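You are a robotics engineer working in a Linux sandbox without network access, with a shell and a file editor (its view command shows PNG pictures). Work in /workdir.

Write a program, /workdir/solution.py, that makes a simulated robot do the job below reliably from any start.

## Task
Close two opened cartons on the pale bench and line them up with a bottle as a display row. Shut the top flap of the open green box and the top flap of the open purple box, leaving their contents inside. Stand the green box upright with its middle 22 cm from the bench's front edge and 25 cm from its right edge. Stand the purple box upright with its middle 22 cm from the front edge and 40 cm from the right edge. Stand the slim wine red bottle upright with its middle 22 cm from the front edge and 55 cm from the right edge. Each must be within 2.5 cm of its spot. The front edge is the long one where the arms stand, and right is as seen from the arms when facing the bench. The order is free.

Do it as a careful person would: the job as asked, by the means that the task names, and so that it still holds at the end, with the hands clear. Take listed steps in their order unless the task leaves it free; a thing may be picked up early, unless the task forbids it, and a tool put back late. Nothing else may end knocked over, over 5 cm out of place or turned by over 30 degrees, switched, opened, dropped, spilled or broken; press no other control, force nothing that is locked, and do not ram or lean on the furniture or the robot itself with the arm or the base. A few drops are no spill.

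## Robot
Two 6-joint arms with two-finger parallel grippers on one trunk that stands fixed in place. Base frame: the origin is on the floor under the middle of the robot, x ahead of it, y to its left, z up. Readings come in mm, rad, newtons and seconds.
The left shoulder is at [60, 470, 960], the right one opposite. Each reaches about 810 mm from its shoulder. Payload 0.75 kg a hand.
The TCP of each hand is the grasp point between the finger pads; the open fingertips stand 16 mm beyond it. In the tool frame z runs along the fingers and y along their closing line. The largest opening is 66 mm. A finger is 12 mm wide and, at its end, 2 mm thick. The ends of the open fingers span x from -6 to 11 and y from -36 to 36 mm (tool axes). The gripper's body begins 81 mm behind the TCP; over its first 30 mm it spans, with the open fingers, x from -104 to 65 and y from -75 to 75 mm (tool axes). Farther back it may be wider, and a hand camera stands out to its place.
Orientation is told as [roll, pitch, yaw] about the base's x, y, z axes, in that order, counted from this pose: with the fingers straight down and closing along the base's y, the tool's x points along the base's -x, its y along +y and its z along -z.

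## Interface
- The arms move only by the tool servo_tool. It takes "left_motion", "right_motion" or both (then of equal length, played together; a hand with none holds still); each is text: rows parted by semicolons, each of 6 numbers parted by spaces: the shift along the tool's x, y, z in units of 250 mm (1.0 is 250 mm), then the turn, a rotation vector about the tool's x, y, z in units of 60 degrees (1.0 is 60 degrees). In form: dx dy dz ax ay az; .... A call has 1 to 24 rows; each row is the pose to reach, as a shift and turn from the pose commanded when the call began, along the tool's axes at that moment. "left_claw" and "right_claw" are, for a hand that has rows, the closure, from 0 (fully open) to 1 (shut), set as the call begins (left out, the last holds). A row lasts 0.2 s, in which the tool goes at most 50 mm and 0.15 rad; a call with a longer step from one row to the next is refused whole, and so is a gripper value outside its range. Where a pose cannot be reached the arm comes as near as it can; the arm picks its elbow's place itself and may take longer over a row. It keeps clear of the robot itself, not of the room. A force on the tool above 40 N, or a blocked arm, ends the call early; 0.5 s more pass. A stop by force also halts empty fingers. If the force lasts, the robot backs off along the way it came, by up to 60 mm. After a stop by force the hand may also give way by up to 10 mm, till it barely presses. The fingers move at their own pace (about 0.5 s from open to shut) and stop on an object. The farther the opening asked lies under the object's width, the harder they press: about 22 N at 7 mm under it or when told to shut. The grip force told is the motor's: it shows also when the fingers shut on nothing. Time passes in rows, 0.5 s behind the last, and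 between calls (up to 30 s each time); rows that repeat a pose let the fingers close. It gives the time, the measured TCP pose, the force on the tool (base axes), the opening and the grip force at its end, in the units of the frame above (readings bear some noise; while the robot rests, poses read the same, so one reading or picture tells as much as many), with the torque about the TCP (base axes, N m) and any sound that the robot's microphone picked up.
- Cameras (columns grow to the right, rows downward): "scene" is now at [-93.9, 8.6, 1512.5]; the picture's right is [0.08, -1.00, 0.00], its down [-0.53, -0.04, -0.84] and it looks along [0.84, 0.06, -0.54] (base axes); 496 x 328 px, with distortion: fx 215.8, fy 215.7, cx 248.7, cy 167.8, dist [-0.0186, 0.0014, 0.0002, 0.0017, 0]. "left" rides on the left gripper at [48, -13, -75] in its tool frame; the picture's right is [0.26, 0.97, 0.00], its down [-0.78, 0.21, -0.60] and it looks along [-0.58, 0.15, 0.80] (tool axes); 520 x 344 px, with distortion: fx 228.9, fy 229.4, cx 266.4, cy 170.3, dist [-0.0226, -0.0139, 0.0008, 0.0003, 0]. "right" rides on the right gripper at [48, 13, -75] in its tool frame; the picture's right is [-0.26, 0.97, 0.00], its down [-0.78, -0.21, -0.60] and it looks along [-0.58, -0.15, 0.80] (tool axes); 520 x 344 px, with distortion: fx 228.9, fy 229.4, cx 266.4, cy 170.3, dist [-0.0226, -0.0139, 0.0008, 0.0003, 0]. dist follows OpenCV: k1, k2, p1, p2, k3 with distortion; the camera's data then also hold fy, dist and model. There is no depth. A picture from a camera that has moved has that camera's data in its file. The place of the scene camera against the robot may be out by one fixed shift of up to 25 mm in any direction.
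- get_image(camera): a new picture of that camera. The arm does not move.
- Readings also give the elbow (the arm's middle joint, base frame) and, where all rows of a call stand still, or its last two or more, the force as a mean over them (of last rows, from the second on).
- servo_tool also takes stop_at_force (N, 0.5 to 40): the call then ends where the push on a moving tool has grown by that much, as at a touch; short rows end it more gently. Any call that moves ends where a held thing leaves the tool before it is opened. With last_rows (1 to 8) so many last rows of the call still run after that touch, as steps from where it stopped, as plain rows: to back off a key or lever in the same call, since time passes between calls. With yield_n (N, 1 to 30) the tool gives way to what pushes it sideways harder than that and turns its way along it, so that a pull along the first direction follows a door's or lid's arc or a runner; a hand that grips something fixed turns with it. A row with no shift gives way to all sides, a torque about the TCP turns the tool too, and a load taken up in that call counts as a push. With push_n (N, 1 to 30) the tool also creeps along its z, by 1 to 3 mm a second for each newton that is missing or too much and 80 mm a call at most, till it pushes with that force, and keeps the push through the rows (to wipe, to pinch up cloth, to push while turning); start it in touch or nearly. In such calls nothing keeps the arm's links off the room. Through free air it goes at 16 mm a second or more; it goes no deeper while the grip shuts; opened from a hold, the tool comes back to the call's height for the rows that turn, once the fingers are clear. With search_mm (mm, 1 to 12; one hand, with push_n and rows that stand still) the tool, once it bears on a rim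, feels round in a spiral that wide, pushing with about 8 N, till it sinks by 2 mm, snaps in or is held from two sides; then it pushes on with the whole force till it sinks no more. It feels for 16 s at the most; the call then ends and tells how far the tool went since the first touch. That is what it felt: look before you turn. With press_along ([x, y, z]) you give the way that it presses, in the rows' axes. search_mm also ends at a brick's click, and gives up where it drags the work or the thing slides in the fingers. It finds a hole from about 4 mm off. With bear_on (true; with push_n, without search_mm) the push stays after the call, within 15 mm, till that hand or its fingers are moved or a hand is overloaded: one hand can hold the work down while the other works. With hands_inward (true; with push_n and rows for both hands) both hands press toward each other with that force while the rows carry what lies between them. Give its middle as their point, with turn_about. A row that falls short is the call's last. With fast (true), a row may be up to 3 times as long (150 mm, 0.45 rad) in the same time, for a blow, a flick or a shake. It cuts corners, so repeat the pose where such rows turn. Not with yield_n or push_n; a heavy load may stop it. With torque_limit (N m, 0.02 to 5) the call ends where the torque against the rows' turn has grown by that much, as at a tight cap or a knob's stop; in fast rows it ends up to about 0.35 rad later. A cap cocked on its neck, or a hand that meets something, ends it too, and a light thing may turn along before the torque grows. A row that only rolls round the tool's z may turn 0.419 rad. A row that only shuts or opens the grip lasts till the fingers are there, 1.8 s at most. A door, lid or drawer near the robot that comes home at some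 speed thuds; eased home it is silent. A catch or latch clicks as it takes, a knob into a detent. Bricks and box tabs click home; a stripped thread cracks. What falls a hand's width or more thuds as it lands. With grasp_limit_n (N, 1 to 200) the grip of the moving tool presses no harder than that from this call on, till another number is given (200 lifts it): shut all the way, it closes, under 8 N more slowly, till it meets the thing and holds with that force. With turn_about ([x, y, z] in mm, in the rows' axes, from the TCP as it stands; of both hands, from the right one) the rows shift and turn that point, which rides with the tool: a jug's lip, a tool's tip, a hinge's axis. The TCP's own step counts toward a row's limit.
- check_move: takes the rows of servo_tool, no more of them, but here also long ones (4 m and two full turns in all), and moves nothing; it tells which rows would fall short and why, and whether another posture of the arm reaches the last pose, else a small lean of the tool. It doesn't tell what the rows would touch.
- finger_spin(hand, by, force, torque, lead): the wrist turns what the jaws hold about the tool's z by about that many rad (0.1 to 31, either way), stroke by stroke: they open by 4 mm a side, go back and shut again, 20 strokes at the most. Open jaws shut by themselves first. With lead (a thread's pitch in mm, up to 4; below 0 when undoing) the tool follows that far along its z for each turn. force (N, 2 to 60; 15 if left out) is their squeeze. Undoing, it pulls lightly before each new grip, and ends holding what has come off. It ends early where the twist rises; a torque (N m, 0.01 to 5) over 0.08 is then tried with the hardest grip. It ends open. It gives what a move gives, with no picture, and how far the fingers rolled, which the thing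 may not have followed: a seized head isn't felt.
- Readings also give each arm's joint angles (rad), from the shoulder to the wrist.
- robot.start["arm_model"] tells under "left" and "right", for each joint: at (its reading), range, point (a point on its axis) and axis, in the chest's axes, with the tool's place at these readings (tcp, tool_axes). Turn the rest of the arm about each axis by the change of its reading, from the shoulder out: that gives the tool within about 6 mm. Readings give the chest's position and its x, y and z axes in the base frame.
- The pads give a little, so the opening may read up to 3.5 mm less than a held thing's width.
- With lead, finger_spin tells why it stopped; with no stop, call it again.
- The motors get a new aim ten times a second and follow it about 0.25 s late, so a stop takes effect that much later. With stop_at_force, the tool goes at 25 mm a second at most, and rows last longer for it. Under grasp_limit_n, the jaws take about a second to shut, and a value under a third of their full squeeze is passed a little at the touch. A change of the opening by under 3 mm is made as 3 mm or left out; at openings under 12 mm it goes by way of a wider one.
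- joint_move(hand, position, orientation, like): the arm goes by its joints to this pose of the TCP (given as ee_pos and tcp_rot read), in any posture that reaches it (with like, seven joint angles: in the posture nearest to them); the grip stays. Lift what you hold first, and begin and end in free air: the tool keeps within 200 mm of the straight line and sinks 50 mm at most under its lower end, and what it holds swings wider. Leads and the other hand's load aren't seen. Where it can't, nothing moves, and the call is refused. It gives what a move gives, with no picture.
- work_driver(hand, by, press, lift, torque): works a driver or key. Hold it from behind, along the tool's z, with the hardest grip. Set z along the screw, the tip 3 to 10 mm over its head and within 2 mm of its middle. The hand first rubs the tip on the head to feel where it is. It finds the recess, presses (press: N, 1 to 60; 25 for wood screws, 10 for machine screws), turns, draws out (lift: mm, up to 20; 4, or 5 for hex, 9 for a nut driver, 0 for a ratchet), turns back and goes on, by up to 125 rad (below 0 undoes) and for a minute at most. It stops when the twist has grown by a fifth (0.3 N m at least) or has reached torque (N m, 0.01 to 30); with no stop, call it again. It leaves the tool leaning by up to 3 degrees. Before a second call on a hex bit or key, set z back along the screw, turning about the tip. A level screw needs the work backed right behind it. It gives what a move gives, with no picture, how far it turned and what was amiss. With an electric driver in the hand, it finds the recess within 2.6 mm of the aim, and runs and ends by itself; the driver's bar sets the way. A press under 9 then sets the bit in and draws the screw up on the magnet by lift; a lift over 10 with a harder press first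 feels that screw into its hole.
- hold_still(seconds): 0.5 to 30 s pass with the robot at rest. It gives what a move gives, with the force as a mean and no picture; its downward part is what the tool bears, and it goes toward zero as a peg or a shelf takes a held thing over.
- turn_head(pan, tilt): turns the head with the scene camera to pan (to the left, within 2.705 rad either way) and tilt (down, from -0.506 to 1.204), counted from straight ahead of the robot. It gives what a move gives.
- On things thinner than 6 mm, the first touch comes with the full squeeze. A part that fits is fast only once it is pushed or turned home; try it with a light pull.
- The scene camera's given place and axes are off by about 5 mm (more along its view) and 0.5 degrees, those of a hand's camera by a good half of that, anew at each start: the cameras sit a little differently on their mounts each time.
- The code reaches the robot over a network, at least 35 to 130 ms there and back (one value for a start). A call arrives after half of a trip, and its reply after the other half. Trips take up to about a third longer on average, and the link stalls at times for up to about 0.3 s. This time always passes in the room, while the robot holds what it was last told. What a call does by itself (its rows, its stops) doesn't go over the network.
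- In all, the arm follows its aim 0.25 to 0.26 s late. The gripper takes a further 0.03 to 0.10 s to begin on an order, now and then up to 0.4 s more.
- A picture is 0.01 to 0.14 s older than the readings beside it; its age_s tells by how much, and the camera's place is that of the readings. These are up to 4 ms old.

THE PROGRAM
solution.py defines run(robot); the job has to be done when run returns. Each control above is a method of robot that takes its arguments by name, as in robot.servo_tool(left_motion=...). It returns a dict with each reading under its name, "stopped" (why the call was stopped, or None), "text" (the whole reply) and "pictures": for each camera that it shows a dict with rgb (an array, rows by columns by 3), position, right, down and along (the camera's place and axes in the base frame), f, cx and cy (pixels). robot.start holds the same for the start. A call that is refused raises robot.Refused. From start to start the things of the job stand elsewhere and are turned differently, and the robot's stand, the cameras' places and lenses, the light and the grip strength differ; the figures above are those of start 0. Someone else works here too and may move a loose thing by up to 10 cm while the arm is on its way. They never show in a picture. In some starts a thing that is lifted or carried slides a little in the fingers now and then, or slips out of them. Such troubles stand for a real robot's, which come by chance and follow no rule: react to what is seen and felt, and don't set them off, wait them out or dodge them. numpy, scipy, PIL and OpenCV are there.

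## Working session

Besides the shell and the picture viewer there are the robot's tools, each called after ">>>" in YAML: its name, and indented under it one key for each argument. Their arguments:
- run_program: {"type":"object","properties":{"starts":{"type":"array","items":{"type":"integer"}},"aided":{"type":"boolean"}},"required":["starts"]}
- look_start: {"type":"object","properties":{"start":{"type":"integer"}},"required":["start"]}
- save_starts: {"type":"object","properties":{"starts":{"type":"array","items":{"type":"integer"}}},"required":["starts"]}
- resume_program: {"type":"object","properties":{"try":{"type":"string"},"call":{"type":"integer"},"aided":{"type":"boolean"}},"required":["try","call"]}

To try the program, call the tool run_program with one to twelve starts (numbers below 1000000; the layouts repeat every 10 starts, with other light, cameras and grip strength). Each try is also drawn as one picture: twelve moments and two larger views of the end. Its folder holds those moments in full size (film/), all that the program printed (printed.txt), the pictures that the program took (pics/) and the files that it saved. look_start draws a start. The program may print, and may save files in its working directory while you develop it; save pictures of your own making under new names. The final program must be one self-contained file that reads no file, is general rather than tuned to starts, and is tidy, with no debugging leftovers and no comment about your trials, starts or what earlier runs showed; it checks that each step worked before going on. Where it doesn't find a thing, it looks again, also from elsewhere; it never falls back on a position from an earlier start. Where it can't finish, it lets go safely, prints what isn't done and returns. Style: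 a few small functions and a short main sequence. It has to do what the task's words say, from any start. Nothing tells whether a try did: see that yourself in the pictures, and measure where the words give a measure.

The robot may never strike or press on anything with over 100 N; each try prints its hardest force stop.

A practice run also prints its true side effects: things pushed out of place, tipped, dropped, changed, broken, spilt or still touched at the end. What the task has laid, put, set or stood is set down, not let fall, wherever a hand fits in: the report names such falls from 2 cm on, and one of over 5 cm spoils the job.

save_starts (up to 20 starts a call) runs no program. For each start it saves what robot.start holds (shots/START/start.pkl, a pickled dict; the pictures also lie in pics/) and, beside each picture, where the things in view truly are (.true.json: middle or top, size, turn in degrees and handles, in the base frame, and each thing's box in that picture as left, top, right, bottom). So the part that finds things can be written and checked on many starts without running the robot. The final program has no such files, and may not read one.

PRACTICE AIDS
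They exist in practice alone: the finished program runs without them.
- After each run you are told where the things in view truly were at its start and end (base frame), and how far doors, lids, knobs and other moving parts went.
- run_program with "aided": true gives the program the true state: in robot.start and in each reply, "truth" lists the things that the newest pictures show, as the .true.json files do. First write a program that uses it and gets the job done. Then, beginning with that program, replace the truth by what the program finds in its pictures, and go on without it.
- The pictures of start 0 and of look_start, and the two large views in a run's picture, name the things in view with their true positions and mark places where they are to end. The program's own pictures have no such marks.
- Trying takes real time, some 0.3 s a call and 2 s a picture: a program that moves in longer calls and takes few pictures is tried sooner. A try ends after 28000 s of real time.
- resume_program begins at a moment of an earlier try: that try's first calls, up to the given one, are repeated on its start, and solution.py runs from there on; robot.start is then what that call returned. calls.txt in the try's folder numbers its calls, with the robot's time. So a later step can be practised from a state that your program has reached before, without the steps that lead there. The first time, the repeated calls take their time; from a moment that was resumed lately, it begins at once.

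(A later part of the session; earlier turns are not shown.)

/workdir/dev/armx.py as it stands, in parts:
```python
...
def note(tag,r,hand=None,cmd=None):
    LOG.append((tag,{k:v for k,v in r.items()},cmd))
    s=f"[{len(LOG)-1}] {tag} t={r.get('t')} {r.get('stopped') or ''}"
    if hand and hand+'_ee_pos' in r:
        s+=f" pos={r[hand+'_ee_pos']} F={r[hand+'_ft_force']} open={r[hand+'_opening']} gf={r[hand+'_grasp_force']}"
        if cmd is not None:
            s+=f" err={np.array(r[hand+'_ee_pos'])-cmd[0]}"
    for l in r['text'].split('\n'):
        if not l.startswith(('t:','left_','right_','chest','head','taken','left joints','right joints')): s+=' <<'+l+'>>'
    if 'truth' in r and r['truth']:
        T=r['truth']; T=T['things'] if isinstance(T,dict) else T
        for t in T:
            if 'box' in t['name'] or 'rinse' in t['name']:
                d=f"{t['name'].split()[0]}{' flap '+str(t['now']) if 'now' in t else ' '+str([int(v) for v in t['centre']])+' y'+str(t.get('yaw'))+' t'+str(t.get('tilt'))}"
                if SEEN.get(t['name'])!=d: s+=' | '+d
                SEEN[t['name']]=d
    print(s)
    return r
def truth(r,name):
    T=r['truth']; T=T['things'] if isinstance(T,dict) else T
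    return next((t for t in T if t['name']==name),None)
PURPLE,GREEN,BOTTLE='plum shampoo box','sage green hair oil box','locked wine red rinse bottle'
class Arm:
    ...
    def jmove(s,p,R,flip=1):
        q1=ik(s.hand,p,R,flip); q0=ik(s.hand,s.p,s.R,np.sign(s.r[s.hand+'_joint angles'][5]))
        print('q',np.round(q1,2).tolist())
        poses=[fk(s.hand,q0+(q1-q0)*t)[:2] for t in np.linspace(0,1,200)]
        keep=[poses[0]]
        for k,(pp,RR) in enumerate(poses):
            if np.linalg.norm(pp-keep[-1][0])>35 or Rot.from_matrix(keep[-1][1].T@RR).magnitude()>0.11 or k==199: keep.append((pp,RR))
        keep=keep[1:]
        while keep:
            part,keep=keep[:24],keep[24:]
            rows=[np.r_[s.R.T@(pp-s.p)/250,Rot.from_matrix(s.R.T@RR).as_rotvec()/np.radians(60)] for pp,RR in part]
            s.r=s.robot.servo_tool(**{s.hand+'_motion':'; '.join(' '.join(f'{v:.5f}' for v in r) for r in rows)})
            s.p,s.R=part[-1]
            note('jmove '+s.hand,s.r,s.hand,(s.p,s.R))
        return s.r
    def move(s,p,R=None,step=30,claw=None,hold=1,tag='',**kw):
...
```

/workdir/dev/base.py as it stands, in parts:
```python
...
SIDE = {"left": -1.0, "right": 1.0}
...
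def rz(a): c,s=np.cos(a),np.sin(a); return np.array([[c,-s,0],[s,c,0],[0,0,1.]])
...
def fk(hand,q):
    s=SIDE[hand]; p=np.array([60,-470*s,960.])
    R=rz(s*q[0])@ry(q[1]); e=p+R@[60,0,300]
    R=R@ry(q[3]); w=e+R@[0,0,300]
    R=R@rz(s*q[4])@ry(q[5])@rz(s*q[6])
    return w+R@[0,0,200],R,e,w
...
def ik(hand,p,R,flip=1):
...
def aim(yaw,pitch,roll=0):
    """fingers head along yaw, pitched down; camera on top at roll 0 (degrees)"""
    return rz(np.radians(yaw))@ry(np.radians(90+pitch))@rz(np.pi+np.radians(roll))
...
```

View /tmp/z.png

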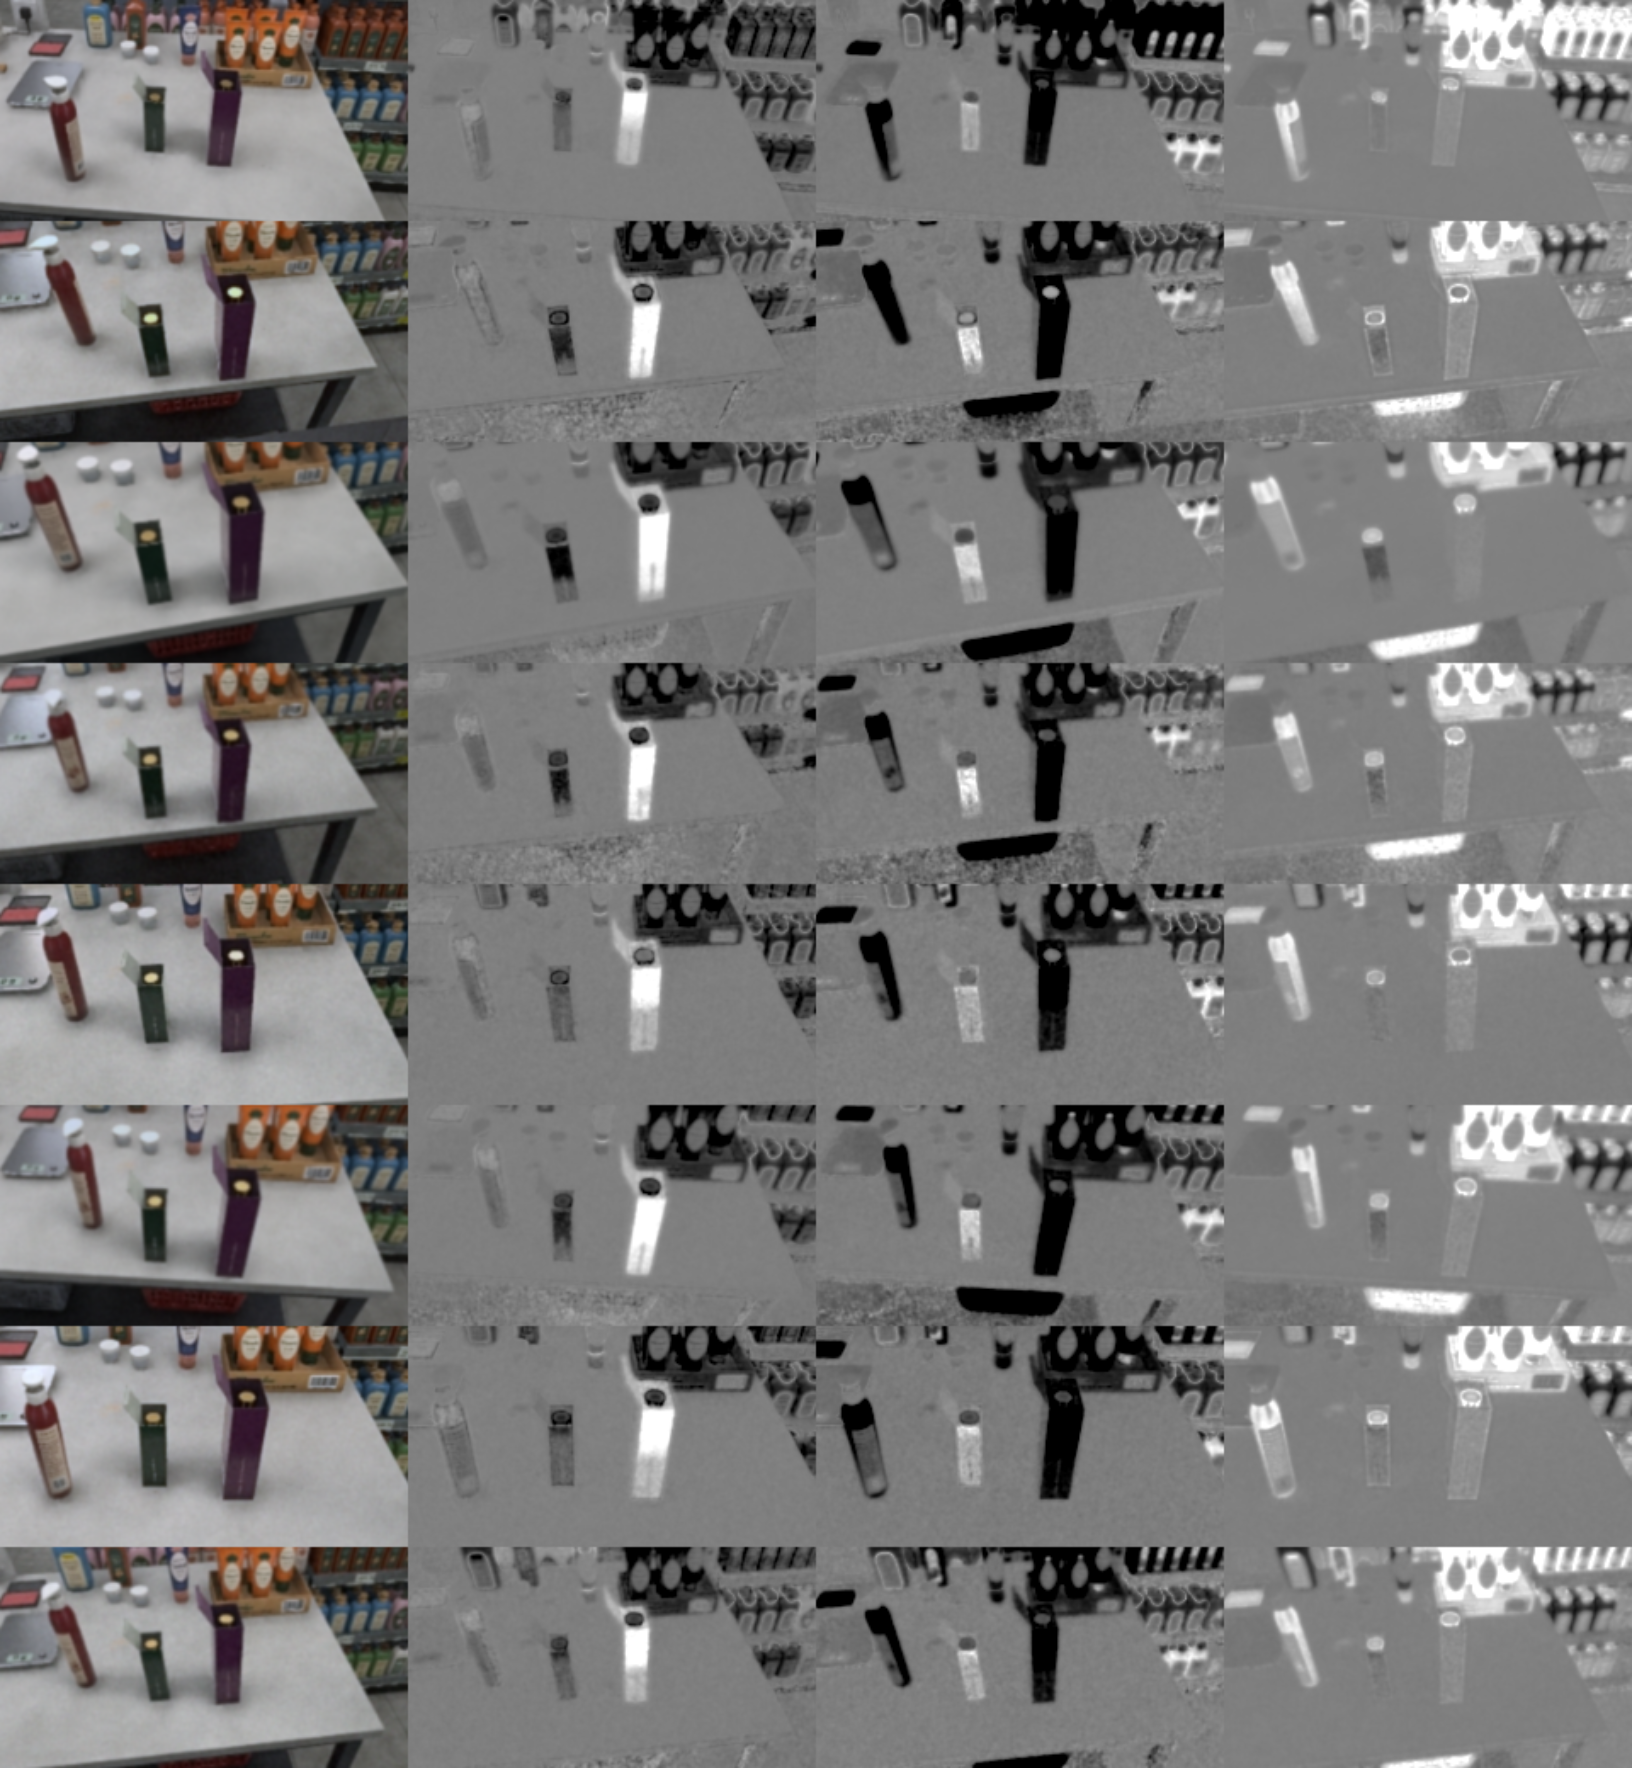

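```bash
cd /workdir/dev; cat > e3.py <<'EOF'
H={PURPLE:(76,54,213,155),GREEN:(56,45,152,112),BOTTLE:(50,50,255,150)}
def go(A,p,R=None,seg=1000,step=30,n_fix=0,tag='',**kw):
    p=np.array(p,float); p0=getattr(A,'aim',A.p).copy(); R0=A.R; R=R0 if R is None else R
    if not hasattr(A,'bias'): A.bias=np.zeros(3)
    n=int(max(1,np.ceil(np.linalg.norm(p-p0)/seg))); a=Rot.from_matrix(R0.T@R).as_rotvec()
    for i in list(range(1,n+1))+[n]*n_fix:
        t=p0+(p-p0)*i/n
        r=A.move(t+A.bias,R0@Rot.from_rotvec(a*i/n).as_matrix(),step=step,tag=tag,**kw)
        A.bias=np.clip(A.bias+0.8*(t-r[A.hand+'_ee_pos']),-30,30)
    A.aim=p
    return r
def look(robot,c): return note('img '+c,robot.get_image(camera=c))
def ready(A):
    s=SIDE[A.hand]
    A.jmove([300,-300*s,1230],aim(0,15)); A.aim=A.p.copy(); A.bias=np.zeros(3)
def carry(robot,A,name,path,yaw=0):
    dx,dy,h,gz=H[name]
    P=np.array(truth(look(robot,'scene'),name)['centre']); g=np.array([P[0],P[1],860+gz])
    R=aim(yaw,15); f=rz(np.radians(yaw))[:,0]
    A.jmove((g-f*160)*[1,1,0]+[0,0,1200],R); A.aim=A.p.copy(); A.bias=np.zeros(3)
    go(A,g-f*130,R,claw=0); go(A,g-f*110,R,tag='pre'); look(robot,A.hand)
    P2=np.array(truth(look(robot,'scene'),name)['centre'])
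    if np.abs(P2-P).max()>3:
        print('MOVED'); g[:2]=P2[:2]; go(A,g-f*130,R); go(A,g-f*110,R)
    go(A,g-f*(dx/2+30),seg=25,step=10,tag='near'); look(robot,A.hand)
    go(A,g,seg=25,step=8,tag='in'); look(robot,A.hand)
    A.move(A.p,claw=1,hold=5,grasp_limit_n=200,tag='close'); look(robot,A.hand)
    go(A,g+[0,0,22],step=6,n_fix=2,tag='lift'); look(robot,A.hand); look(robot,'scene')
    for w in path: go(A,[w[0],w[1],g[2]+22],aim(0,15),seg=70,step=12,tag='carry')
    look(robot,A.hand); look(robot,'scene')
    for k in range(7): A.move(A.p-[0,0,8],step=4,tag='down')
    A.move(A.p+[0,0,6],step=4,tag='relax')
    A.move(A.p,claw=0,hold=4,tag='open'); look(robot,A.hand)
    A.aim=np.array(A.r[A.hand+'_ee_pos']); A.bias=A.p-A.aim
    go(A,A.aim-[70,0,0],seg=25,step=10,tag='out'); go(A,A.aim-[40,0,0])
    look(robot,A.hand)
def shut(robot,A,name):
    dx,dy,h,gz=H[name]
    P=np.array(truth(look(robot,'scene'),name)['centre']); R=aim(0,40)
    tip=lambda x,y,z: np.array([P[0]+x,P[1]+y,860+h+z])-16*R[:,2]
    go(A,tip(-dx/2-50,0,10),aim(0,15)); look(robot,A.hand)
    go(A,tip(-dx/2-30,dy/2+55,22),R,claw=1); look(robot,A.hand)
    go(A,tip(-8,dy/2+55,22),step=15); look(robot,A.hand); look(robot,'scene')
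    go(A,tip(-8,-dy/2+14,22),seg=25,step=6,tag='sweep'); look(robot,A.hand)
    for k in range(7): A.move(A.p-[0,0,7],step=3,tag='press')
    look(robot,A.hand); look(robot,'scene')
    go(A,tip(-8,-dy/2+14,40),step=8)
    go(A,tip(-dx/2-50,0,40),claw=0); go(A,tip(-dx/2-50,0,-20),aim(0,15)); look(robot,A.hand)
    go(A,tip(-dx/2-70,0,1200-860-h))
def main(robot):
    note('start',robot.start)
    note('head',robot.turn_head(pan=-0.1,tilt=0.72))
    S=truth(robot.start,'bench front strip')['top']; at=lambda u,v:(S[0]-130+u,S[1]-750+v)
    Rr,L=Arm(robot,'right'),Arm(robot,'left')
    look(robot,'scene')
    ready(Rr)
    carry(robot,Rr,PURPLE,[at(220,100)]); shut(robot,Rr,PURPLE); ready(Rr)
    far=truth(robot.start,GREEN)['centre'][0]>470
    carry(robot,Rr,GREEN,[at(220,250)],12 if far else 0); shut(robot,Rr,GREEN); ready(Rr)
    carry(robot,Rr,PURPLE,[at(115,150),at(115,360),at(220,400)])
    go(Rr,Rr.aim+[-40,0,170]); ready(Rr)
    ready(L)
    carry(robot,L,BOTTLE,[at(220,550)])
    go(L,L.aim+[-40,0,170]); ready(L)
    look(robot,'scene')
EOF
cat base.py armx.py e3.py > ../solution.py
```

```text
(no output)
```

>>> run_program:
  starts: [0]
  aided: true

```text
start 0: the program ran to its end; ended at 263 s after 235 calls; force stops 0; side effects: none; picture: runs/006_start0/film.png
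truly, at the start (base frame, mm): locked wine red rinse bottle middle [424.0, 243.0, 987.0], turned 157.0 degrees; bench front strip top [470.0, 350.0, 860.0], turned -90.0 degrees; sage green hair oil box flap middle [531.0, 104.0, 1034.0], turned to 120.0 degrees (shut 0.0, open 160.0); plum shampoo box flap middle [511.0, -39.0, 1099.0], turned to 120.0 degrees (shut 0.0, open 160.0); plum shampoo box middle [511.0, -80.0, 966.0], turned 0.0 degrees; sage green hair oil box middle [531.0, 70.0, 936.0], turned 0.0 degrees
truly, at the end (base frame, mm): locked wine red rinse bottle middle [563.0, 148.0, 987.0], turned 158.0 degrees; bench front strip top [470.0, 350.0, 860.0], turned -90.0 degrees; sage green hair oil box flap middle [562.0, -152.0, 1012.0], turned to -0.0 degrees (shut 0.0, open 160.0); plum shampoo box flap middle [564.0, 0.0, 1073.0], turned to -0.0 degrees (shut 0.0, open 160.0); plum shampoo box middle [564.0, 2.0, 966.0], turned 0.0 degrees; sage green hair oil box middle [562.0, -150.0, 936.0], turned -2.0 degrees
truly, parts that move: sage green hair oil box flap turns from 0 (shut) to 160 (open) degrees: 120 at the start, -0 to 120.2 on the way, -0 at the end; plum shampoo box flap turns from 0 (shut) to 160 (open) degrees: 120 at the start, -0 to 120.2 on the way, -0 at the end; conditioner flip lid turns from 0 (shut) to 150 (open) degrees: -0 at the start, -0 to -0 on the way, -0 at the end; check scale tare button slides from 0 (shut) to 2 (open) mm: -0 at the start, -0 to -0 on the way, -0 at the end; hair mask flip lid turns from 0 (shut) to 150 (open) degrees: -0 at the start, -0 to -0 on the way, -0 at the end; copper brown shampoo bottle pump slides from 0 (shut) to 8 (open) mm: -0 at the start, -0 to -0 on the way, -0 at the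 end
0.1, -4.2] open=42.6 gf=21.8 err=[-3.2  2.4 -7.6] | locked [466, 217, 1019] y158.0 t1
[214] move left carry t=240.7  pos=[514.7, 180.0, 1034.0] F=[-12.1, 10.8, -3.8] open=42.6 gf=21.7 err=[-2.4  0.7 -7.8] | locked [515, 182, 1011] y158.0 t0
[215] move left carry t=242.5  pos=[560.2, 149.9, 1030.5] F=[-13.5, 11.9, -3.4] open=42.6 gf=22.5 err=[-2.2  0.8 -9.7] | locked [560, 152, 1007] y158.0 t1
[216] img left t=None 
[217] img scene t=None 
[218] move left down t=243.8  pos=[561.8, 149.4, 1027.6] F=[-1.2, -2.2, 2.3] open=42.6 gf=21.9 err=[-0.6  0.3 -4.6] | locked [562, 151, 1004] y158.0 t1
[219] move left down t=245.0  pos=[562.6, 148.3, 1019.8] F=[0.2, -2.2, 1.7] open=42.6 gf=22.4 err=[ 0.2 -0.8 -4.4] | locked [563, 150, 996] y158.0 t1
[220] move left down t=246.1  pos=[562.8, 148.0, 1011.6] F=[0.6, -1.4, 2.2] open=42.6 gf=21.8 err=[ 0.4 -1.1 -4.6] | locked [563, 150, 988] y158.0 t1
[221] move left down t=247.3  pos=[563.1, 147.3, 1011.1] F=[1.1, -1.3, 6.3] open=42.6 gf=21.8 err=[ 0.7 -1.8  2.9] | locked [563, 149, 988] y157.0 t0
[222] move left down t=248.5  pos=[564.0, 146.8, 1010.9] F=[0.8, -0.8, 8.8] open=42.6 gf=21.2 err=[ 1.6 -2.3 10.7] | locked [564, 148, 988] y157.0 t1
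[223] move left down t=249.7  pos=[564.4, 147.0, 1010.7] F=[0.0, -1.2, 12.8] open=42.6 gf=21.6 err=[ 2.  -2.1 18.5]
[224] move left down t=250.9  pos=[564.7, 147.0, 1010.3] F=[-1.9, 0.5, 16.2] open=42.3 gf=21.8 err=[ 2.3 -2.1 26.1]
[225] move left relax t=252.0  pos=[564.5, 147.0, 1010.3] F=[-2.6, 2.2, 10.7] open=42.3 gf=22.3 err=[ 2.1 -2.1 20.1]
[226] move left open t=253.8  pos=[563.5, 149.0, 994.0] F=[0.1, -0.8, 5.2] open=66.1 gf=0.0 err=[ 1.1 -0.1  3.8] | locked [563, 148, 987] y158.0 t0
[227] img left t=None 
[228] move left out t=255.3  pos=[543.0, 149.9, 969.4] F=[13.3, -13.0, -6.2] open=66.1 gf=0.1 err=[  3.9   0.8 -20.8]
[229] move left out t=256.9  pos=[518.2, 147.5, 992.6] F=[12.6, -11.5, -6.1] open=66.1 gf=0.1 err=[  4.7  -0.9 -17.2]
[230] move left out t=258.2  pos=[493.6, 148.3, 994.5] F=[11.9, -12.3, -6.1] open=66.1 gf=0.1 err=[  4.6  -1.3 -16.5]
[231] move left  t=259.4  pos=[453.3, 149.6, 996.9] F=[10.3, -12.3, -6.3] open=66.1 gf=0.0 err=[  4.3  -0.6 -13.7]
[232] img left t=None 
[233] move left  t=261.5  pos=[412.8, 143.5, 1160.0] F=[2.4, -0.6, -8.1] open=66.1 gf=0.1 err=[  3.7  -6.2 -18.2]
q [1.3, -0.6, 0.0, 2.04, -1.27, 1.35, -1.78]
[234] jmove left t=263.3  pos=[300.7, 294.2, 1229.3] F=[6.0, -9.0, 5.7] open=66.1 gf=0.1 err=[ 0.7 -5.8 -0.7]
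[235] img scene t=None
```

```bash
cd /workdir; grep -v " img " runs/006_start0/printed.txt | sed -n 8,103p | sed -E 's/move (right|left)//; s/ t=[0-9.]+//; s/gf=[-0-9.]+//; s/ +/ /g; s/, / /g; s/F=\[[^ ]+ [^ ]+ /Fz=/' | cut -c1-150
```

```text
[7] pos=[381.0 -78.4 1015.8] Fz=6.2] open=66.1 err=[0. 1.6 0.8]
[8] pre pos=[400.0 -82.2 1011.1] Fz=0.3] open=66.1 err=[-1. -0.9 -3.3]
[11] near pos=[421.5 -80.8 1014.4] Fz=1.2] open=66.1 err=[-1.3 -1.3 -3.1]
[12] near pos=[443.2 -81.2 1014.4] Fz=1.2] open=66.1 err=[-1. -2.3 -3.6]
[14] in pos=[465.2 -79.0 1015.6] Fz=0.3] open=66.1 err=[-1.5 -1.1 -2.8]
[15] in pos=[488.3 -79.8 1014.0] Fz=-0.2] open=66.1 err=[-1.4 -1.1 -4. ]
[16] in pos=[511.2 -80.1 1015.1] Fz=-0.3] open=66.1 err=[-1.2 -1.2 -3.7]
[18] close pos=[512.0 -80.1 1015.4] Fz=0.7] open=52.4 err=[-0.4 -1.2 -3.4] | plum flap 120.1 | plum [511 -79 967] y0.0 t1
[20] lift pos=[512.4 -79.3 1016.2] Fz=-10.2] open=52.4 err=[ 0.1 -0.5 -24.5] | plum [511 -79 968] y0.0 t2
[21] lift pos=[512.3 -78.1 1019.0] Fz=-13.2] open=52.4 err=[ 1.1 1.3 -38.3] | plum [511 -78 971] y0.0 t3
[22] lift pos=[511.6 -78.9 1028.0] Fz=-13.7] open=52.4 err=[ 1.5 2. -39. ] | plum [510 -80 980] y0.0 t3
[25] carry pos=[524.4 -133.5 1035.5] Fz=-7.7] open=52.4 err=[ 2.5 3.3 -31.5] | plum [523 -134 987] y0.0 t2
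[26] carry pos=[535.2 -189.2 1037.4] Fz=-7.4] open=52.4 err=[ 2. 3.8 -29.6] | plum [533 -189 989] y0.0 t2
[27] carry pos=[548.4 -245.0 1040.8] Fz=-8.8] open=52.4 err=[ 2.7 3.6 -25.9] | plum [546 -245 992] y0.0 t2
[28] carry pos=[559.9 -299.7 1039.0] Fz=-8.6] open=52.4 err=[ 2.5 3.9 -24.6] | plum [558 -300 991] y0.0 t1
[31] down pos=[559.1 -300.1 1037.1] Fz=-5.1] open=52.4 err=[ 1.7 3.5 -18.5] | plum [558 -300 989] y1.0 t1
[32] down pos=[558.1 -300.7 1036.2] Fz=-1.3] open=52.4 err=[ 0.7 2.9 -11.4] | plum [557 -301 987] y1.0 t0
[33] down pos=[557.3 -301.0 1035.7] Fz=2.1] open=52.4 err=[-0.1 2.6 -3.9] | plum [557 -301 987] y1.0 t1
[34] down pos=[556.6 -301.8 1027.2] Fz=2.8] open=52.4 err=[-0.8 1.8 -4.4] | plum flap 120.2 | plum [556 -302 978] y1.0 t1
[35] down pos=[556.6 -301.7 1018.8] Fz=1.7] open=52.4 err=[-0.8 1.9 -4.8] | plum [556 -301 970] y1.0 t1
[36] down pos=[557.9 -301.6 1015.7] Fz=5.0] open=52.4 err=[0.5 2. 0.1] | plum [557 -301 967] y0.0 t0
[37] down pos=[558.8 -301.4 1015.3] Fz=7.5] open=52.4 err=[1.4 2.2 7.7] | plum [558 -301 967] y0.0 t0
[38] relax pos=[558.7 -301.8 1015.2] Fz=-0.9] open=52.4 err=[1.3 1.8 1.6] | plum [558 -302 966] y0.0 t0
[39] open pos=[558.7 -301.8 1015.1] Fz=-1.8] open=66.1 err=[1.3 1.8 1.5]
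[41] out pos=[537.6 -302.5 1001.5] Fz=-4.3] open=66.1 err=[ 3.5 1.1 -12.1]
[42] out pos=[513.1 -302.3 1014.4] Fz=-4.9] open=66.1 err=[ 4.1 0.7 -10.1]
[43] out pos=[487.2 -301.8 1016.7] Fz=-3.9] open=66.1 err=[ 2.4 0.8 -8.4]
[44] pos=[449.0 -301.6 1016.0] Fz=-4.6] open=66.1 err=[ 3. 1. -7.8]
[47] pos=[455.4 -300.9 1089.1] Fz=-8.4] open=66.1 err=[ 0.6 2.1 -12.2]
[49] pos=[475.7 -224.0 1115.9] Fz=-7.3] open=0.0 err=[-1. -2.1 -0.7]
[51] pos=[536.7 -219.7 1105.2] Fz=-5.9] open=0.0 err=[-1.6 -1. -2.9]
[54] sweep pos=[543.0 -238.8 1094.6] Fz=4.9] open=0.0 err=[ 3.9 3.9 -13.6] | plum flap 110.4
[55] sweep pos=[539.1 -266.5 1104.1] Fz=5.8] open=0.0 err=[ 4.2 3.9 -12.6] | plum flap 81.0
[56] sweep pos=[538.0 -291.4 1105.3] Fz=5.3] open=0.0 err=[ 4.1 3.5 -12.4] | plum flap 49.0
[57] sweep pos=[538.0 -314.9 1106.9] Fz=4.0] open=0.0 err=[ 4.3 3.7 -10.8] | plum flap 29.1
[59] press pos=[537.0 -315.1 1099.7] Fz=4.5] open=0.0 err=[ 3.3 3.5 -11. ] | plum flap 20.8
[60] press pos=[536.9 -315.4 1095.3] Fz=5.1] open=0.0 err=[ 3.2 3.2 -8.4] | plum flap 15.3
[61] press pos=[536.3 -316.3 1088.3] Fz=5.7] open=0.0 err=[ 2.6 2.3 -8.4] | plum flap 6.0
[62] press pos=[535.9 -316.2 1083.9] Fz=8.0] open=0.0 err=[ 2.2 2.4 -5.8] <<heard: thud>> | plum flap -0.0
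[63] press pos=[536.4 -316.3 1083.7] Fz=10.1] open=0.0 err=[2.7 2.3 1. ]
[64] press pos=[536.4 -316.4 1083.5] Fz=12.9] open=0.0 err=[2.7 2.2 7.8]
[65] press pos=[536.4 -316.7 1083.2] Fz=14.9] open=0.0 err=[ 2.7 1.9 14.5]
[68] pos=[534.7 -317.3 1125.1] Fz=-8.7] open=0.0 err=[ 1.3 1.3 -9.3]
[69] pos=[460.6 -302.2 1127.1] Fz=3.8] open=66.1 err=[ 4.7 1.6 -5.8]
[70] pos=[455.7 -304.4 1072.7] Fz=7.9] open=66.1 err=[ 2.1 -0.8 2.8]
[72] pos=[437.5 -298.3 1197.7] Fz=-9.5] open=66.1 err=[ 2.3 3.4 -11.6]
q [1.3 -0.6 0.0 2.04 -1.27 1.35 -1.78]
[73] j pos=[301.8 -294.8 1226.5] Fz=7.0] open=66.1 err=[ 1.8 5.2 -3.5]
q [1.31 0.46 0.0 0.94 -1.21 1.17 -1.88]
[75] j pos=[371.1 35.9 1195.1] Fz=-9.3] open=66.1 err=[-3.4 -0.8 -4.9]
[76] pos=[404.0 42.4 972.0] Fz=5.3] open=66.1 err=[ 0.2 -0.6 0. ]
[77] pre pos=[422.2 45.2 967.6] Fz=2.7] open=66.1 err=[-1.1 -2.4 -4.4]
[80] near pos=[441.1 51.1 971.0] Fz=2.4] open=66.1 err=[-0.1 -1.6 -4.5]
[81] near pos=[457.3 54.9 971.3] Fz=2.6] open=66.1 err=[-0.3 -1.1 -5. ]
[82] near pos=[474.2 58.3 971.5] Fz=1.2] open=66.1 err=[-0.3 -0.9 -5.4]
[84] in pos=[493.5 62.4 971.5] Fz=1.9] open=66.1 err=[ 0. -0.5 -5.8]
[85] in pos=[512.6 65.3 971.9] Fz=1.5] open=66.1 err=[ 0.5 -1.3 -5.8]
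[86] in pos=[531.0 70.1 971.4] Fz=1.9] open=66.1 err=[ 0.4 -1.1 -6.4]
[88] close pos=[531.6 70.2 971.9] Fz=3.6] open=41.7 err=[ 1. -1. -5.9] | sage flap 120.1 | sage [533 72 936] y10.0 t1
[90] lift pos=[531.7 71.7 976.8] Fz=-3.8] open=41.7 err=[ 1.1 0.6 -23.4] | sage flap 120.2 | sage [533 73 941] y11.0 t2
[91] lift pos=[531.3 71.1 976.7] Fz=-7.4] open=41.7 err=[ 1.2 1.4 -37.3] | sage [532 72 941] y11.0 t3
[92] lift pos=[531.3 71.0 980.0] Fz=-8.8] open=41.7 err=[ 1.5 2.2 -44. ] | sage [532 72 945] y11.0 t3
[95] carry pos=[538.1 17.2 988.3] Fz=-6.2] open=41.7 err=[ 1.2 4.2 -35.7] | sage [539 18 953] y7.0 t3
[96] carry pos=[544.9 -40.0 993.8] Fz=-5.4] open=41.7 err=[ 0.7 3.7 -30.2] | sage [545 -40 958] y4.0 t3
[97] carry pos=[553.6 -95.3 996.9] Fz=-6.3] open=41.7 err=[ 1.6 3.4 -27.1] | sage [554 -95 960] y1.0 t3
[98] carry pos=[560.5 -150.3 998.6] Fz=-7.4] open=41.7 err=[ 2. 3.2 -23.1] | sage [561 -150 962] y-2.0 t2
[101] down pos=[560.4 -151.5 997.0] Fz=-3.0] open=41.7 err=[ 1.9 2. -16.7] | sage [561 -151 960] y-2.0 t2
[102] down pos=[560.0 -151.4 996.5] Fz=0.8] open=41.7 err=[ 1.5 2.1 -9.2] | sage [561 -151 960] y-2.0 t1
[103] down pos=[559.7 -151.3 996.4] Fz=3.9] open=41.7 err=[ 1.2 2.2 -1.3] | sage [561 -150 959] y-1.0 t0
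[104] down pos=[560.0 -151.2 987.9] Fz=3.3] open=41.7 err=[ 1.5 2.3 -1.8] | sage [561 -150 951] y-1.0 t0
[105] down pos=[559.2 -152.1 980.6] Fz=4.8] open=41.7 err=[ 0.7 1.4 -1.1] | sage [560 -151 943] y-2.0 t0
[106] down pos=[560.0 -151.8 973.4] Fz=4.7] open=41.7 err=[ 1.5 1.7 -0.3] | sage [561 -151 936] y-2.0 t0
[107] down pos=[560.9 -151.3 973.1] Fz=8.3] open=41.7 err=[2.4 2.2 7.4] | sage [562 -150 936] y-2.0 t0
[108] relax pos=[560.9 -151.4 973.0] Fz=3.2] open=41.4 err=[2.4 2.1 1.3]
[109] open pos=[561.0 -151.3 973.1] Fz=-0.5] open=65.5 err=[2.5 2.2 1.4]
[111] out pos=[539.1 -153.7 954.6] Fz=-7.1] open=65.5 err=[ 3.9 -0.2 -17.1]
[112] out pos=[514.3 -150.7 970.1] Fz=-6.1] open=65.5 err=[ 3.6 0.9 -16.4]
[113] out pos=[491.7 -151.0 974.0] Fz=-6.4] open=65.5 err=[ 4.3 1. -14.9]
[114] pos=[450.5 -151.6 975.3] Fz=-6.0] open=65.5 err=[ 3.7 0.7 -12.9]
[117] pos=[468.9 -149.8 1027.2] Fz=-9.3] open=65.5 err=[ 0.9 0.9 -18.4]
[119] pos=[489.2 -73.1 1057.9] Fz=-6.9] open=0.0 err=[-1.1 0.3 -3.8]
[121] pos=[541.1 -73.3 1046.7] Fz=-4.8] open=0.0 err=[-1.2 -0.4 -4.1]
[124] sweep pos=[544.6 -89.3 1025.3] Fz=2.9] open=0.0 err=[ 1.8 4.5 -23.5]
[125] sweep pos=[543.1 -114.9 1043.0] Fz=3.4] open=0.0 err=[ 2.6 4.1 -21. ] | sage flap 93.4
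[126] sweep pos=[542.0 -136.3 1045.5] Fz=1.6] open=0.0 err=[ 2.6 4.7 -19.5] | sage flap 61.5
[127] sweep pos=[541.2 -159.0 1044.7] Fz=2.4] open=0.0 err=[ 2. 4.1 -19.4] | sage flap 33.1
[129] press pos=[541.4 -159.6 1041.2] Fz=3.7] open=0.0 err=[ 2.2 3.5 -15.9] | sage flap 28.0
[130] press pos=[541.1 -160.1 1036.4] Fz=4.2] open=0.0 err=[ 1.9 3. -13.7] | sage flap 20.3
[131] press pos=[540.8 -161.5 1031.5] Fz=3.6] open=0.0 err=[ 1.6 1.6 -11.6] | sage flap 11.9
[132] press pos=[541.2 -161.4 1028.5] Fz=5.2] open=0.0 err=[ 2. 1.7 -7.6] | sage flap 7.6
[133] press pos=[541.2 -161.6 1025.7] Fz=4.6] open=0.0 err=[ 2. 1.5 -3.4] <<heard: thud>> | sage flap -0.0
[134] press pos=[542.2 -161.2 1024.1] Fz=9.2] open=0.0 err=[3. 1.9 2. ]
[135] press pos=[543.1 -161.0 1023.8] Fz=12.2] open=0.0 err=[3.9 2.1 8.7]
[138] pos=[542.2 -160.2 1060.5] Fz=-8.5] open=0.0 err=[ 2.5 2.5 -21.2]
[139] pos=[473.3 -149.2 1068.2] Fz=1.6] open=66.1 err=[ 4. 3.6 -15. ]
[140] pos=[470.6 -154.2 1020.0] Fz=6.3] open=66.1 err=[ 2.5 -0.7 1.6]
```

View /workdir/runs/006_start0/film.png

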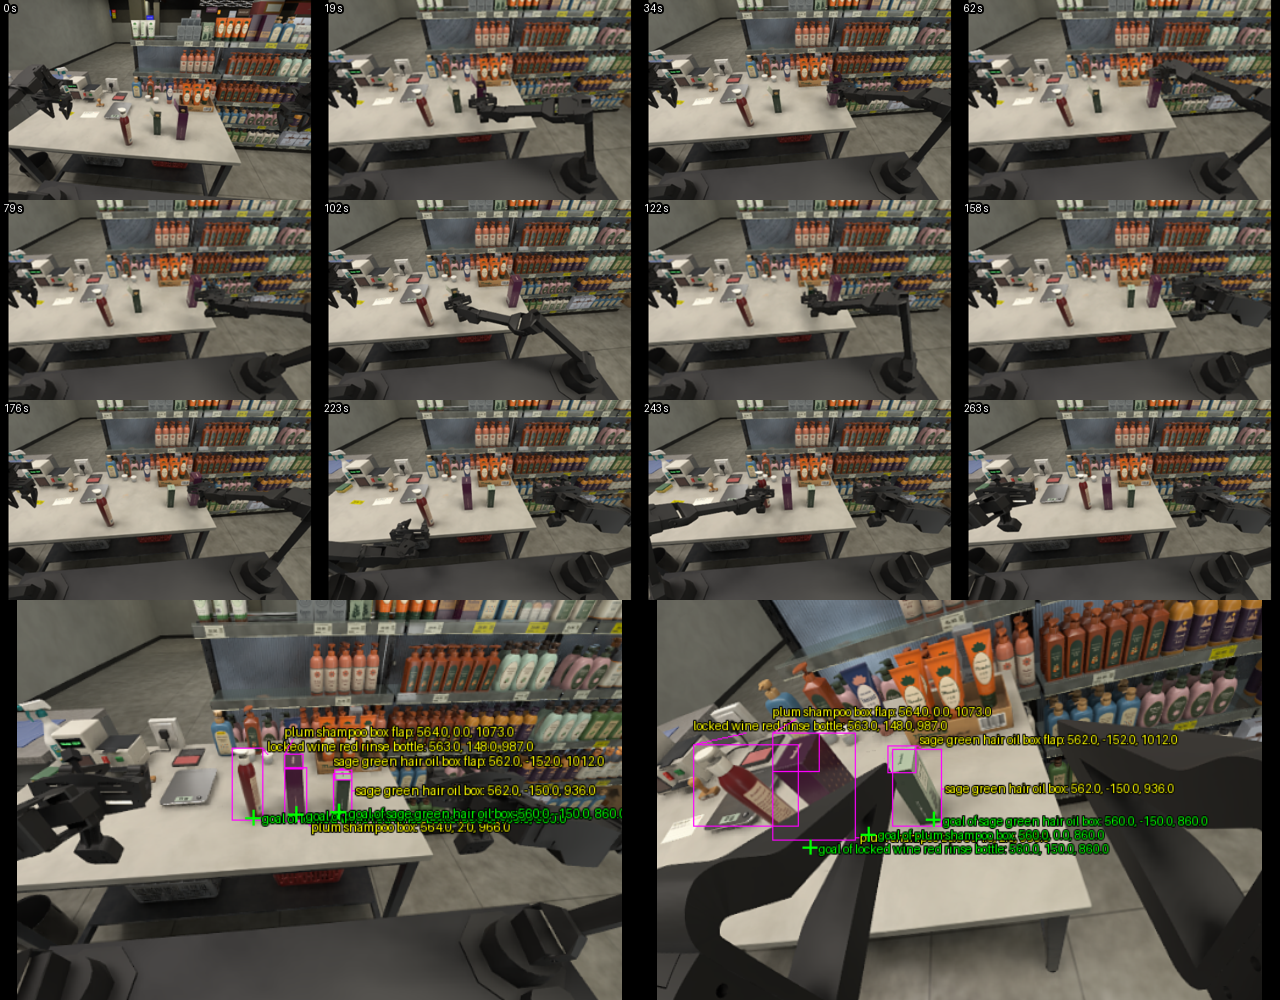

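```bash
cd /workdir/dev; cat > t3.py <<'EOF'
from base import *
import sys
L=pickle.load(open(sys.argv[1]+'/log.pkl','rb'))
prev={}; D=[]
for tag,r,cmd in L:
    if cmd is None: continue
    h=tag.split()[1]; q=np.array(r[h+'_joint angles']); qc=ik(h,*cmd)
    if h in prev and qc is not None:
        held=30<r[h+'_opening']<60
        p,R,e,w=fk(h,q); sh=np.array([60,-470*SIDE[h]])
        if not any(k in tag for k in('down','press','relax','close','open','jmove')):
            D.append((q-prev[h],qc-q,held,h=='left',np.linalg.norm(p[:2]-sh),np.linalg.norm(w[:2]-sh)))
    prev[h]=q
im=np.full((900,1800,3),255,np.uint8)
for k,j in enumerate([0,1,3,4,5,6]):
    ox,oy=(k%3)*600,(k//3)*300
    cv2.line(im,(ox,oy+150),(ox+590,oy+150),(0,0,0));cv2.line(im,(ox+300,oy),(ox+300,oy+295),(0,0,0));cv2.putText(im,f'j{j} lag vs dq; grid .02',(ox+10,oy+20),0,.6,(0,0,0))
    for g in(-.04,-.02,.02,.04): cv2.line(im,(ox,int(oy+150-g*2500)),(ox+590,int(oy+150-g*2500)),(200,200,200))
    for dq,e,held,left,rad,rw in D:
        col=(0,0,255) if held else (255,0,0)
        cv2.circle(im,(int(ox+300+290*np.tanh(dq[j]/.06)),int(oy+150-e[j]*2500)),3,col,1 if left else -1)
        if k<3 and abs(dq[j])>.01:
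            cv2.circle(im,(int(ox+rw),int(750-e[j]*2500)),3 if dq[j]>0 else 5,col,1 if left else -1)
cv2.line(im,(0,750),(1800,750),(0,0,0))
cv2.imwrite('/tmp/y.png',cv2.resize(im,None,fx=.8,fy=.8,interpolation=cv2.INTER_AREA))
EOF
python3 t3.py ../runs/006_start0; cd ..; ls runs/006_start0/pics | grep png | tr '\n' ' '; grep -v " img " runs/006_start0/printed.txt | grep left | sed -n 1,18p | cut -c1-170
```

```text
000_left.png 000_right.png 000_scene.png 002_scene.png 006_scene.png 011_right.png 012_scene.png 015_right.png 020_right.png 022_right.png 027_right.png 028_scene.png 034_right.png 035_scene.png 047_right.png 053_right.png 054_scene.png 056_right.png 058_right.png 060_right.png 061_scene.png 067_right.png 077_right.png 078_scene.png 083_right.png 086_scene.png 091_right.png 092_scene.png 096_right.png 101_right.png 103_right.png 108_right.png 109_scene.png 115_right.png 116_scene.png 128_right.png 133_right.png 134_scene.png 136_right.png 138_right.png 140_right.png 141_scene.png 146_right.png 156_right.png 157_scene.png 161_right.png 165_scene.png 169_right.png 170_scene.png 173_right.png 177_right.png 180_right.png 184_right.png 185_scene.png 194_right.png 195_scene.png 206_right.png 211_right.png 217_scene.png 221_left.png 222_scene.png 226_left.png 230_left.png 232_left.png 237_left.png 238_scene.png 242_left.png 243_scene.png 253_left.png 259_left.png 262_scene.png [190] jmove left t=217.1  pos=[316.4, 333.7, 1208.5] F=[4.4, -9.8, 7.8] open=66.1 gf=0.1 err=[ 0.  -2.8 -1.9]
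[191] jmove left t=218.5  pos=[299.7, 296.7, 1227.3] F=[1.8, -10.1, 7.2] open=66.1 gf=0.1 err=[-0.3 -3.3 -2.7]
[193] jmove left t=219.8  pos=[261.8, 244.1, 1199.0] F=[0.9, 7.9, -4.2] open=66.1 gf=0.1 err=[-2.2  1.1 -1. ]
[194] move left  t=221.9  pos=[294.1, 242.5, 1012.2] F=[-2.7, 0.1, 6.4] open=66.1 gf=0.2 err=[ 0.1 -0.5  2.2]
[195] move left pre t=222.9  pos=[313.6, 246.1, 1008.9] F=[-5.6, 6.6, 3.0] open=66.1 gf=0.0 err=[-0.3  2.7  0.7]
[198] move left near t=224.2  pos=[331.8, 244.4, 1008.8] F=[-7.2, 11.2, 2.1] open=66.1 gf=0.1 err=[-0.8  3.5 -0.3]
[199] move left near t=225.4  pos=[349.6, 243.6, 1009.8] F=[-7.5, 10.1, 0.4] open=66.1 gf=0.0 err=[-1.7  3.8 -0.3]
[200] move left near t=226.6  pos=[369.1, 243.3, 1010.3] F=[-8.3, 9.6, 1.4] open=66.1 gf=0.1 err=[-1.4  4.   0.1]
[202] move left in t=228.1  pos=[387.5, 242.0, 1010.0] F=[-8.6, 8.4, 2.0] open=66.1 gf=0.1 err=[-1.3  2.9 -0. ]
[203] move left in t=229.4  pos=[406.2, 243.0, 1009.5] F=[-9.0, 7.6, 1.2] open=66.1 gf=0.1 err=[-0.8  3.1 -0.5]
[204] move left in t=230.9  pos=[423.1, 242.7, 1010.5] F=[-9.3, 8.1, 0.7] open=66.1 gf=0.1 err=[-1.8  2.8  0.1]
[206] move left close t=232.9  pos=[423.5, 242.3, 1010.9] F=[-5.4, 7.8, 0.2] open=42.6 gf=21.6 err=[-1.4  2.4  0.5] | locked [424, 244, 988] y157.0 t1
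[208] move left lift t=234.6  pos=[424.7, 240.8, 1011.5] F=[-0.2, -3.3, -16.1] open=42.6 gf=21.6 err=[ -0.9   0.7 -20.5] | locked [425, 243, 988] y157.0 t2
[209] move left lift t=236.0  pos=[425.1, 240.9, 1028.8] F=[0.0, -3.3, -15.5] open=42.6 gf=21.8 err=[  0.1  -1.  -19.6] | locked [425, 244, 1006] y158.0 t2
[210] move left lift t=237.0  pos=[424.8, 242.3, 1032.5] F=[4.0, -6.3, -13.5] open=42.6 gf=22.1 err=[  0.6  -1.3 -18.5] | locked [425, 245, 1009] y158.0 t2
[213] move left carry t=238.9  pos=[465.7, 215.5, 1043.0] F=[-11.2, 10.1, -4.2] open=42.6 gf=21.8 err=[-3.2  2.4 -7.6] | locked [466, 217, 1019] y158.0 t1
[214] move left carry t=240.7  pos=[514.7, 180.0, 1034.0] F=[-12.1, 10.8, -3.8] open=42.6 gf=21.7 err=[-2.4  0.7 -7.8] | locked [515, 182, 1011] y158.0 t0
[215] move left carry t=242.5  pos=[560.2, 149.9, 1030.5] F=[-13.5, 11.9, -3.4] open=42.6 gf=22.5 err=[-2.2  0.8 -9.7] | locked [560, 152, 1007] y158.0 t1
```

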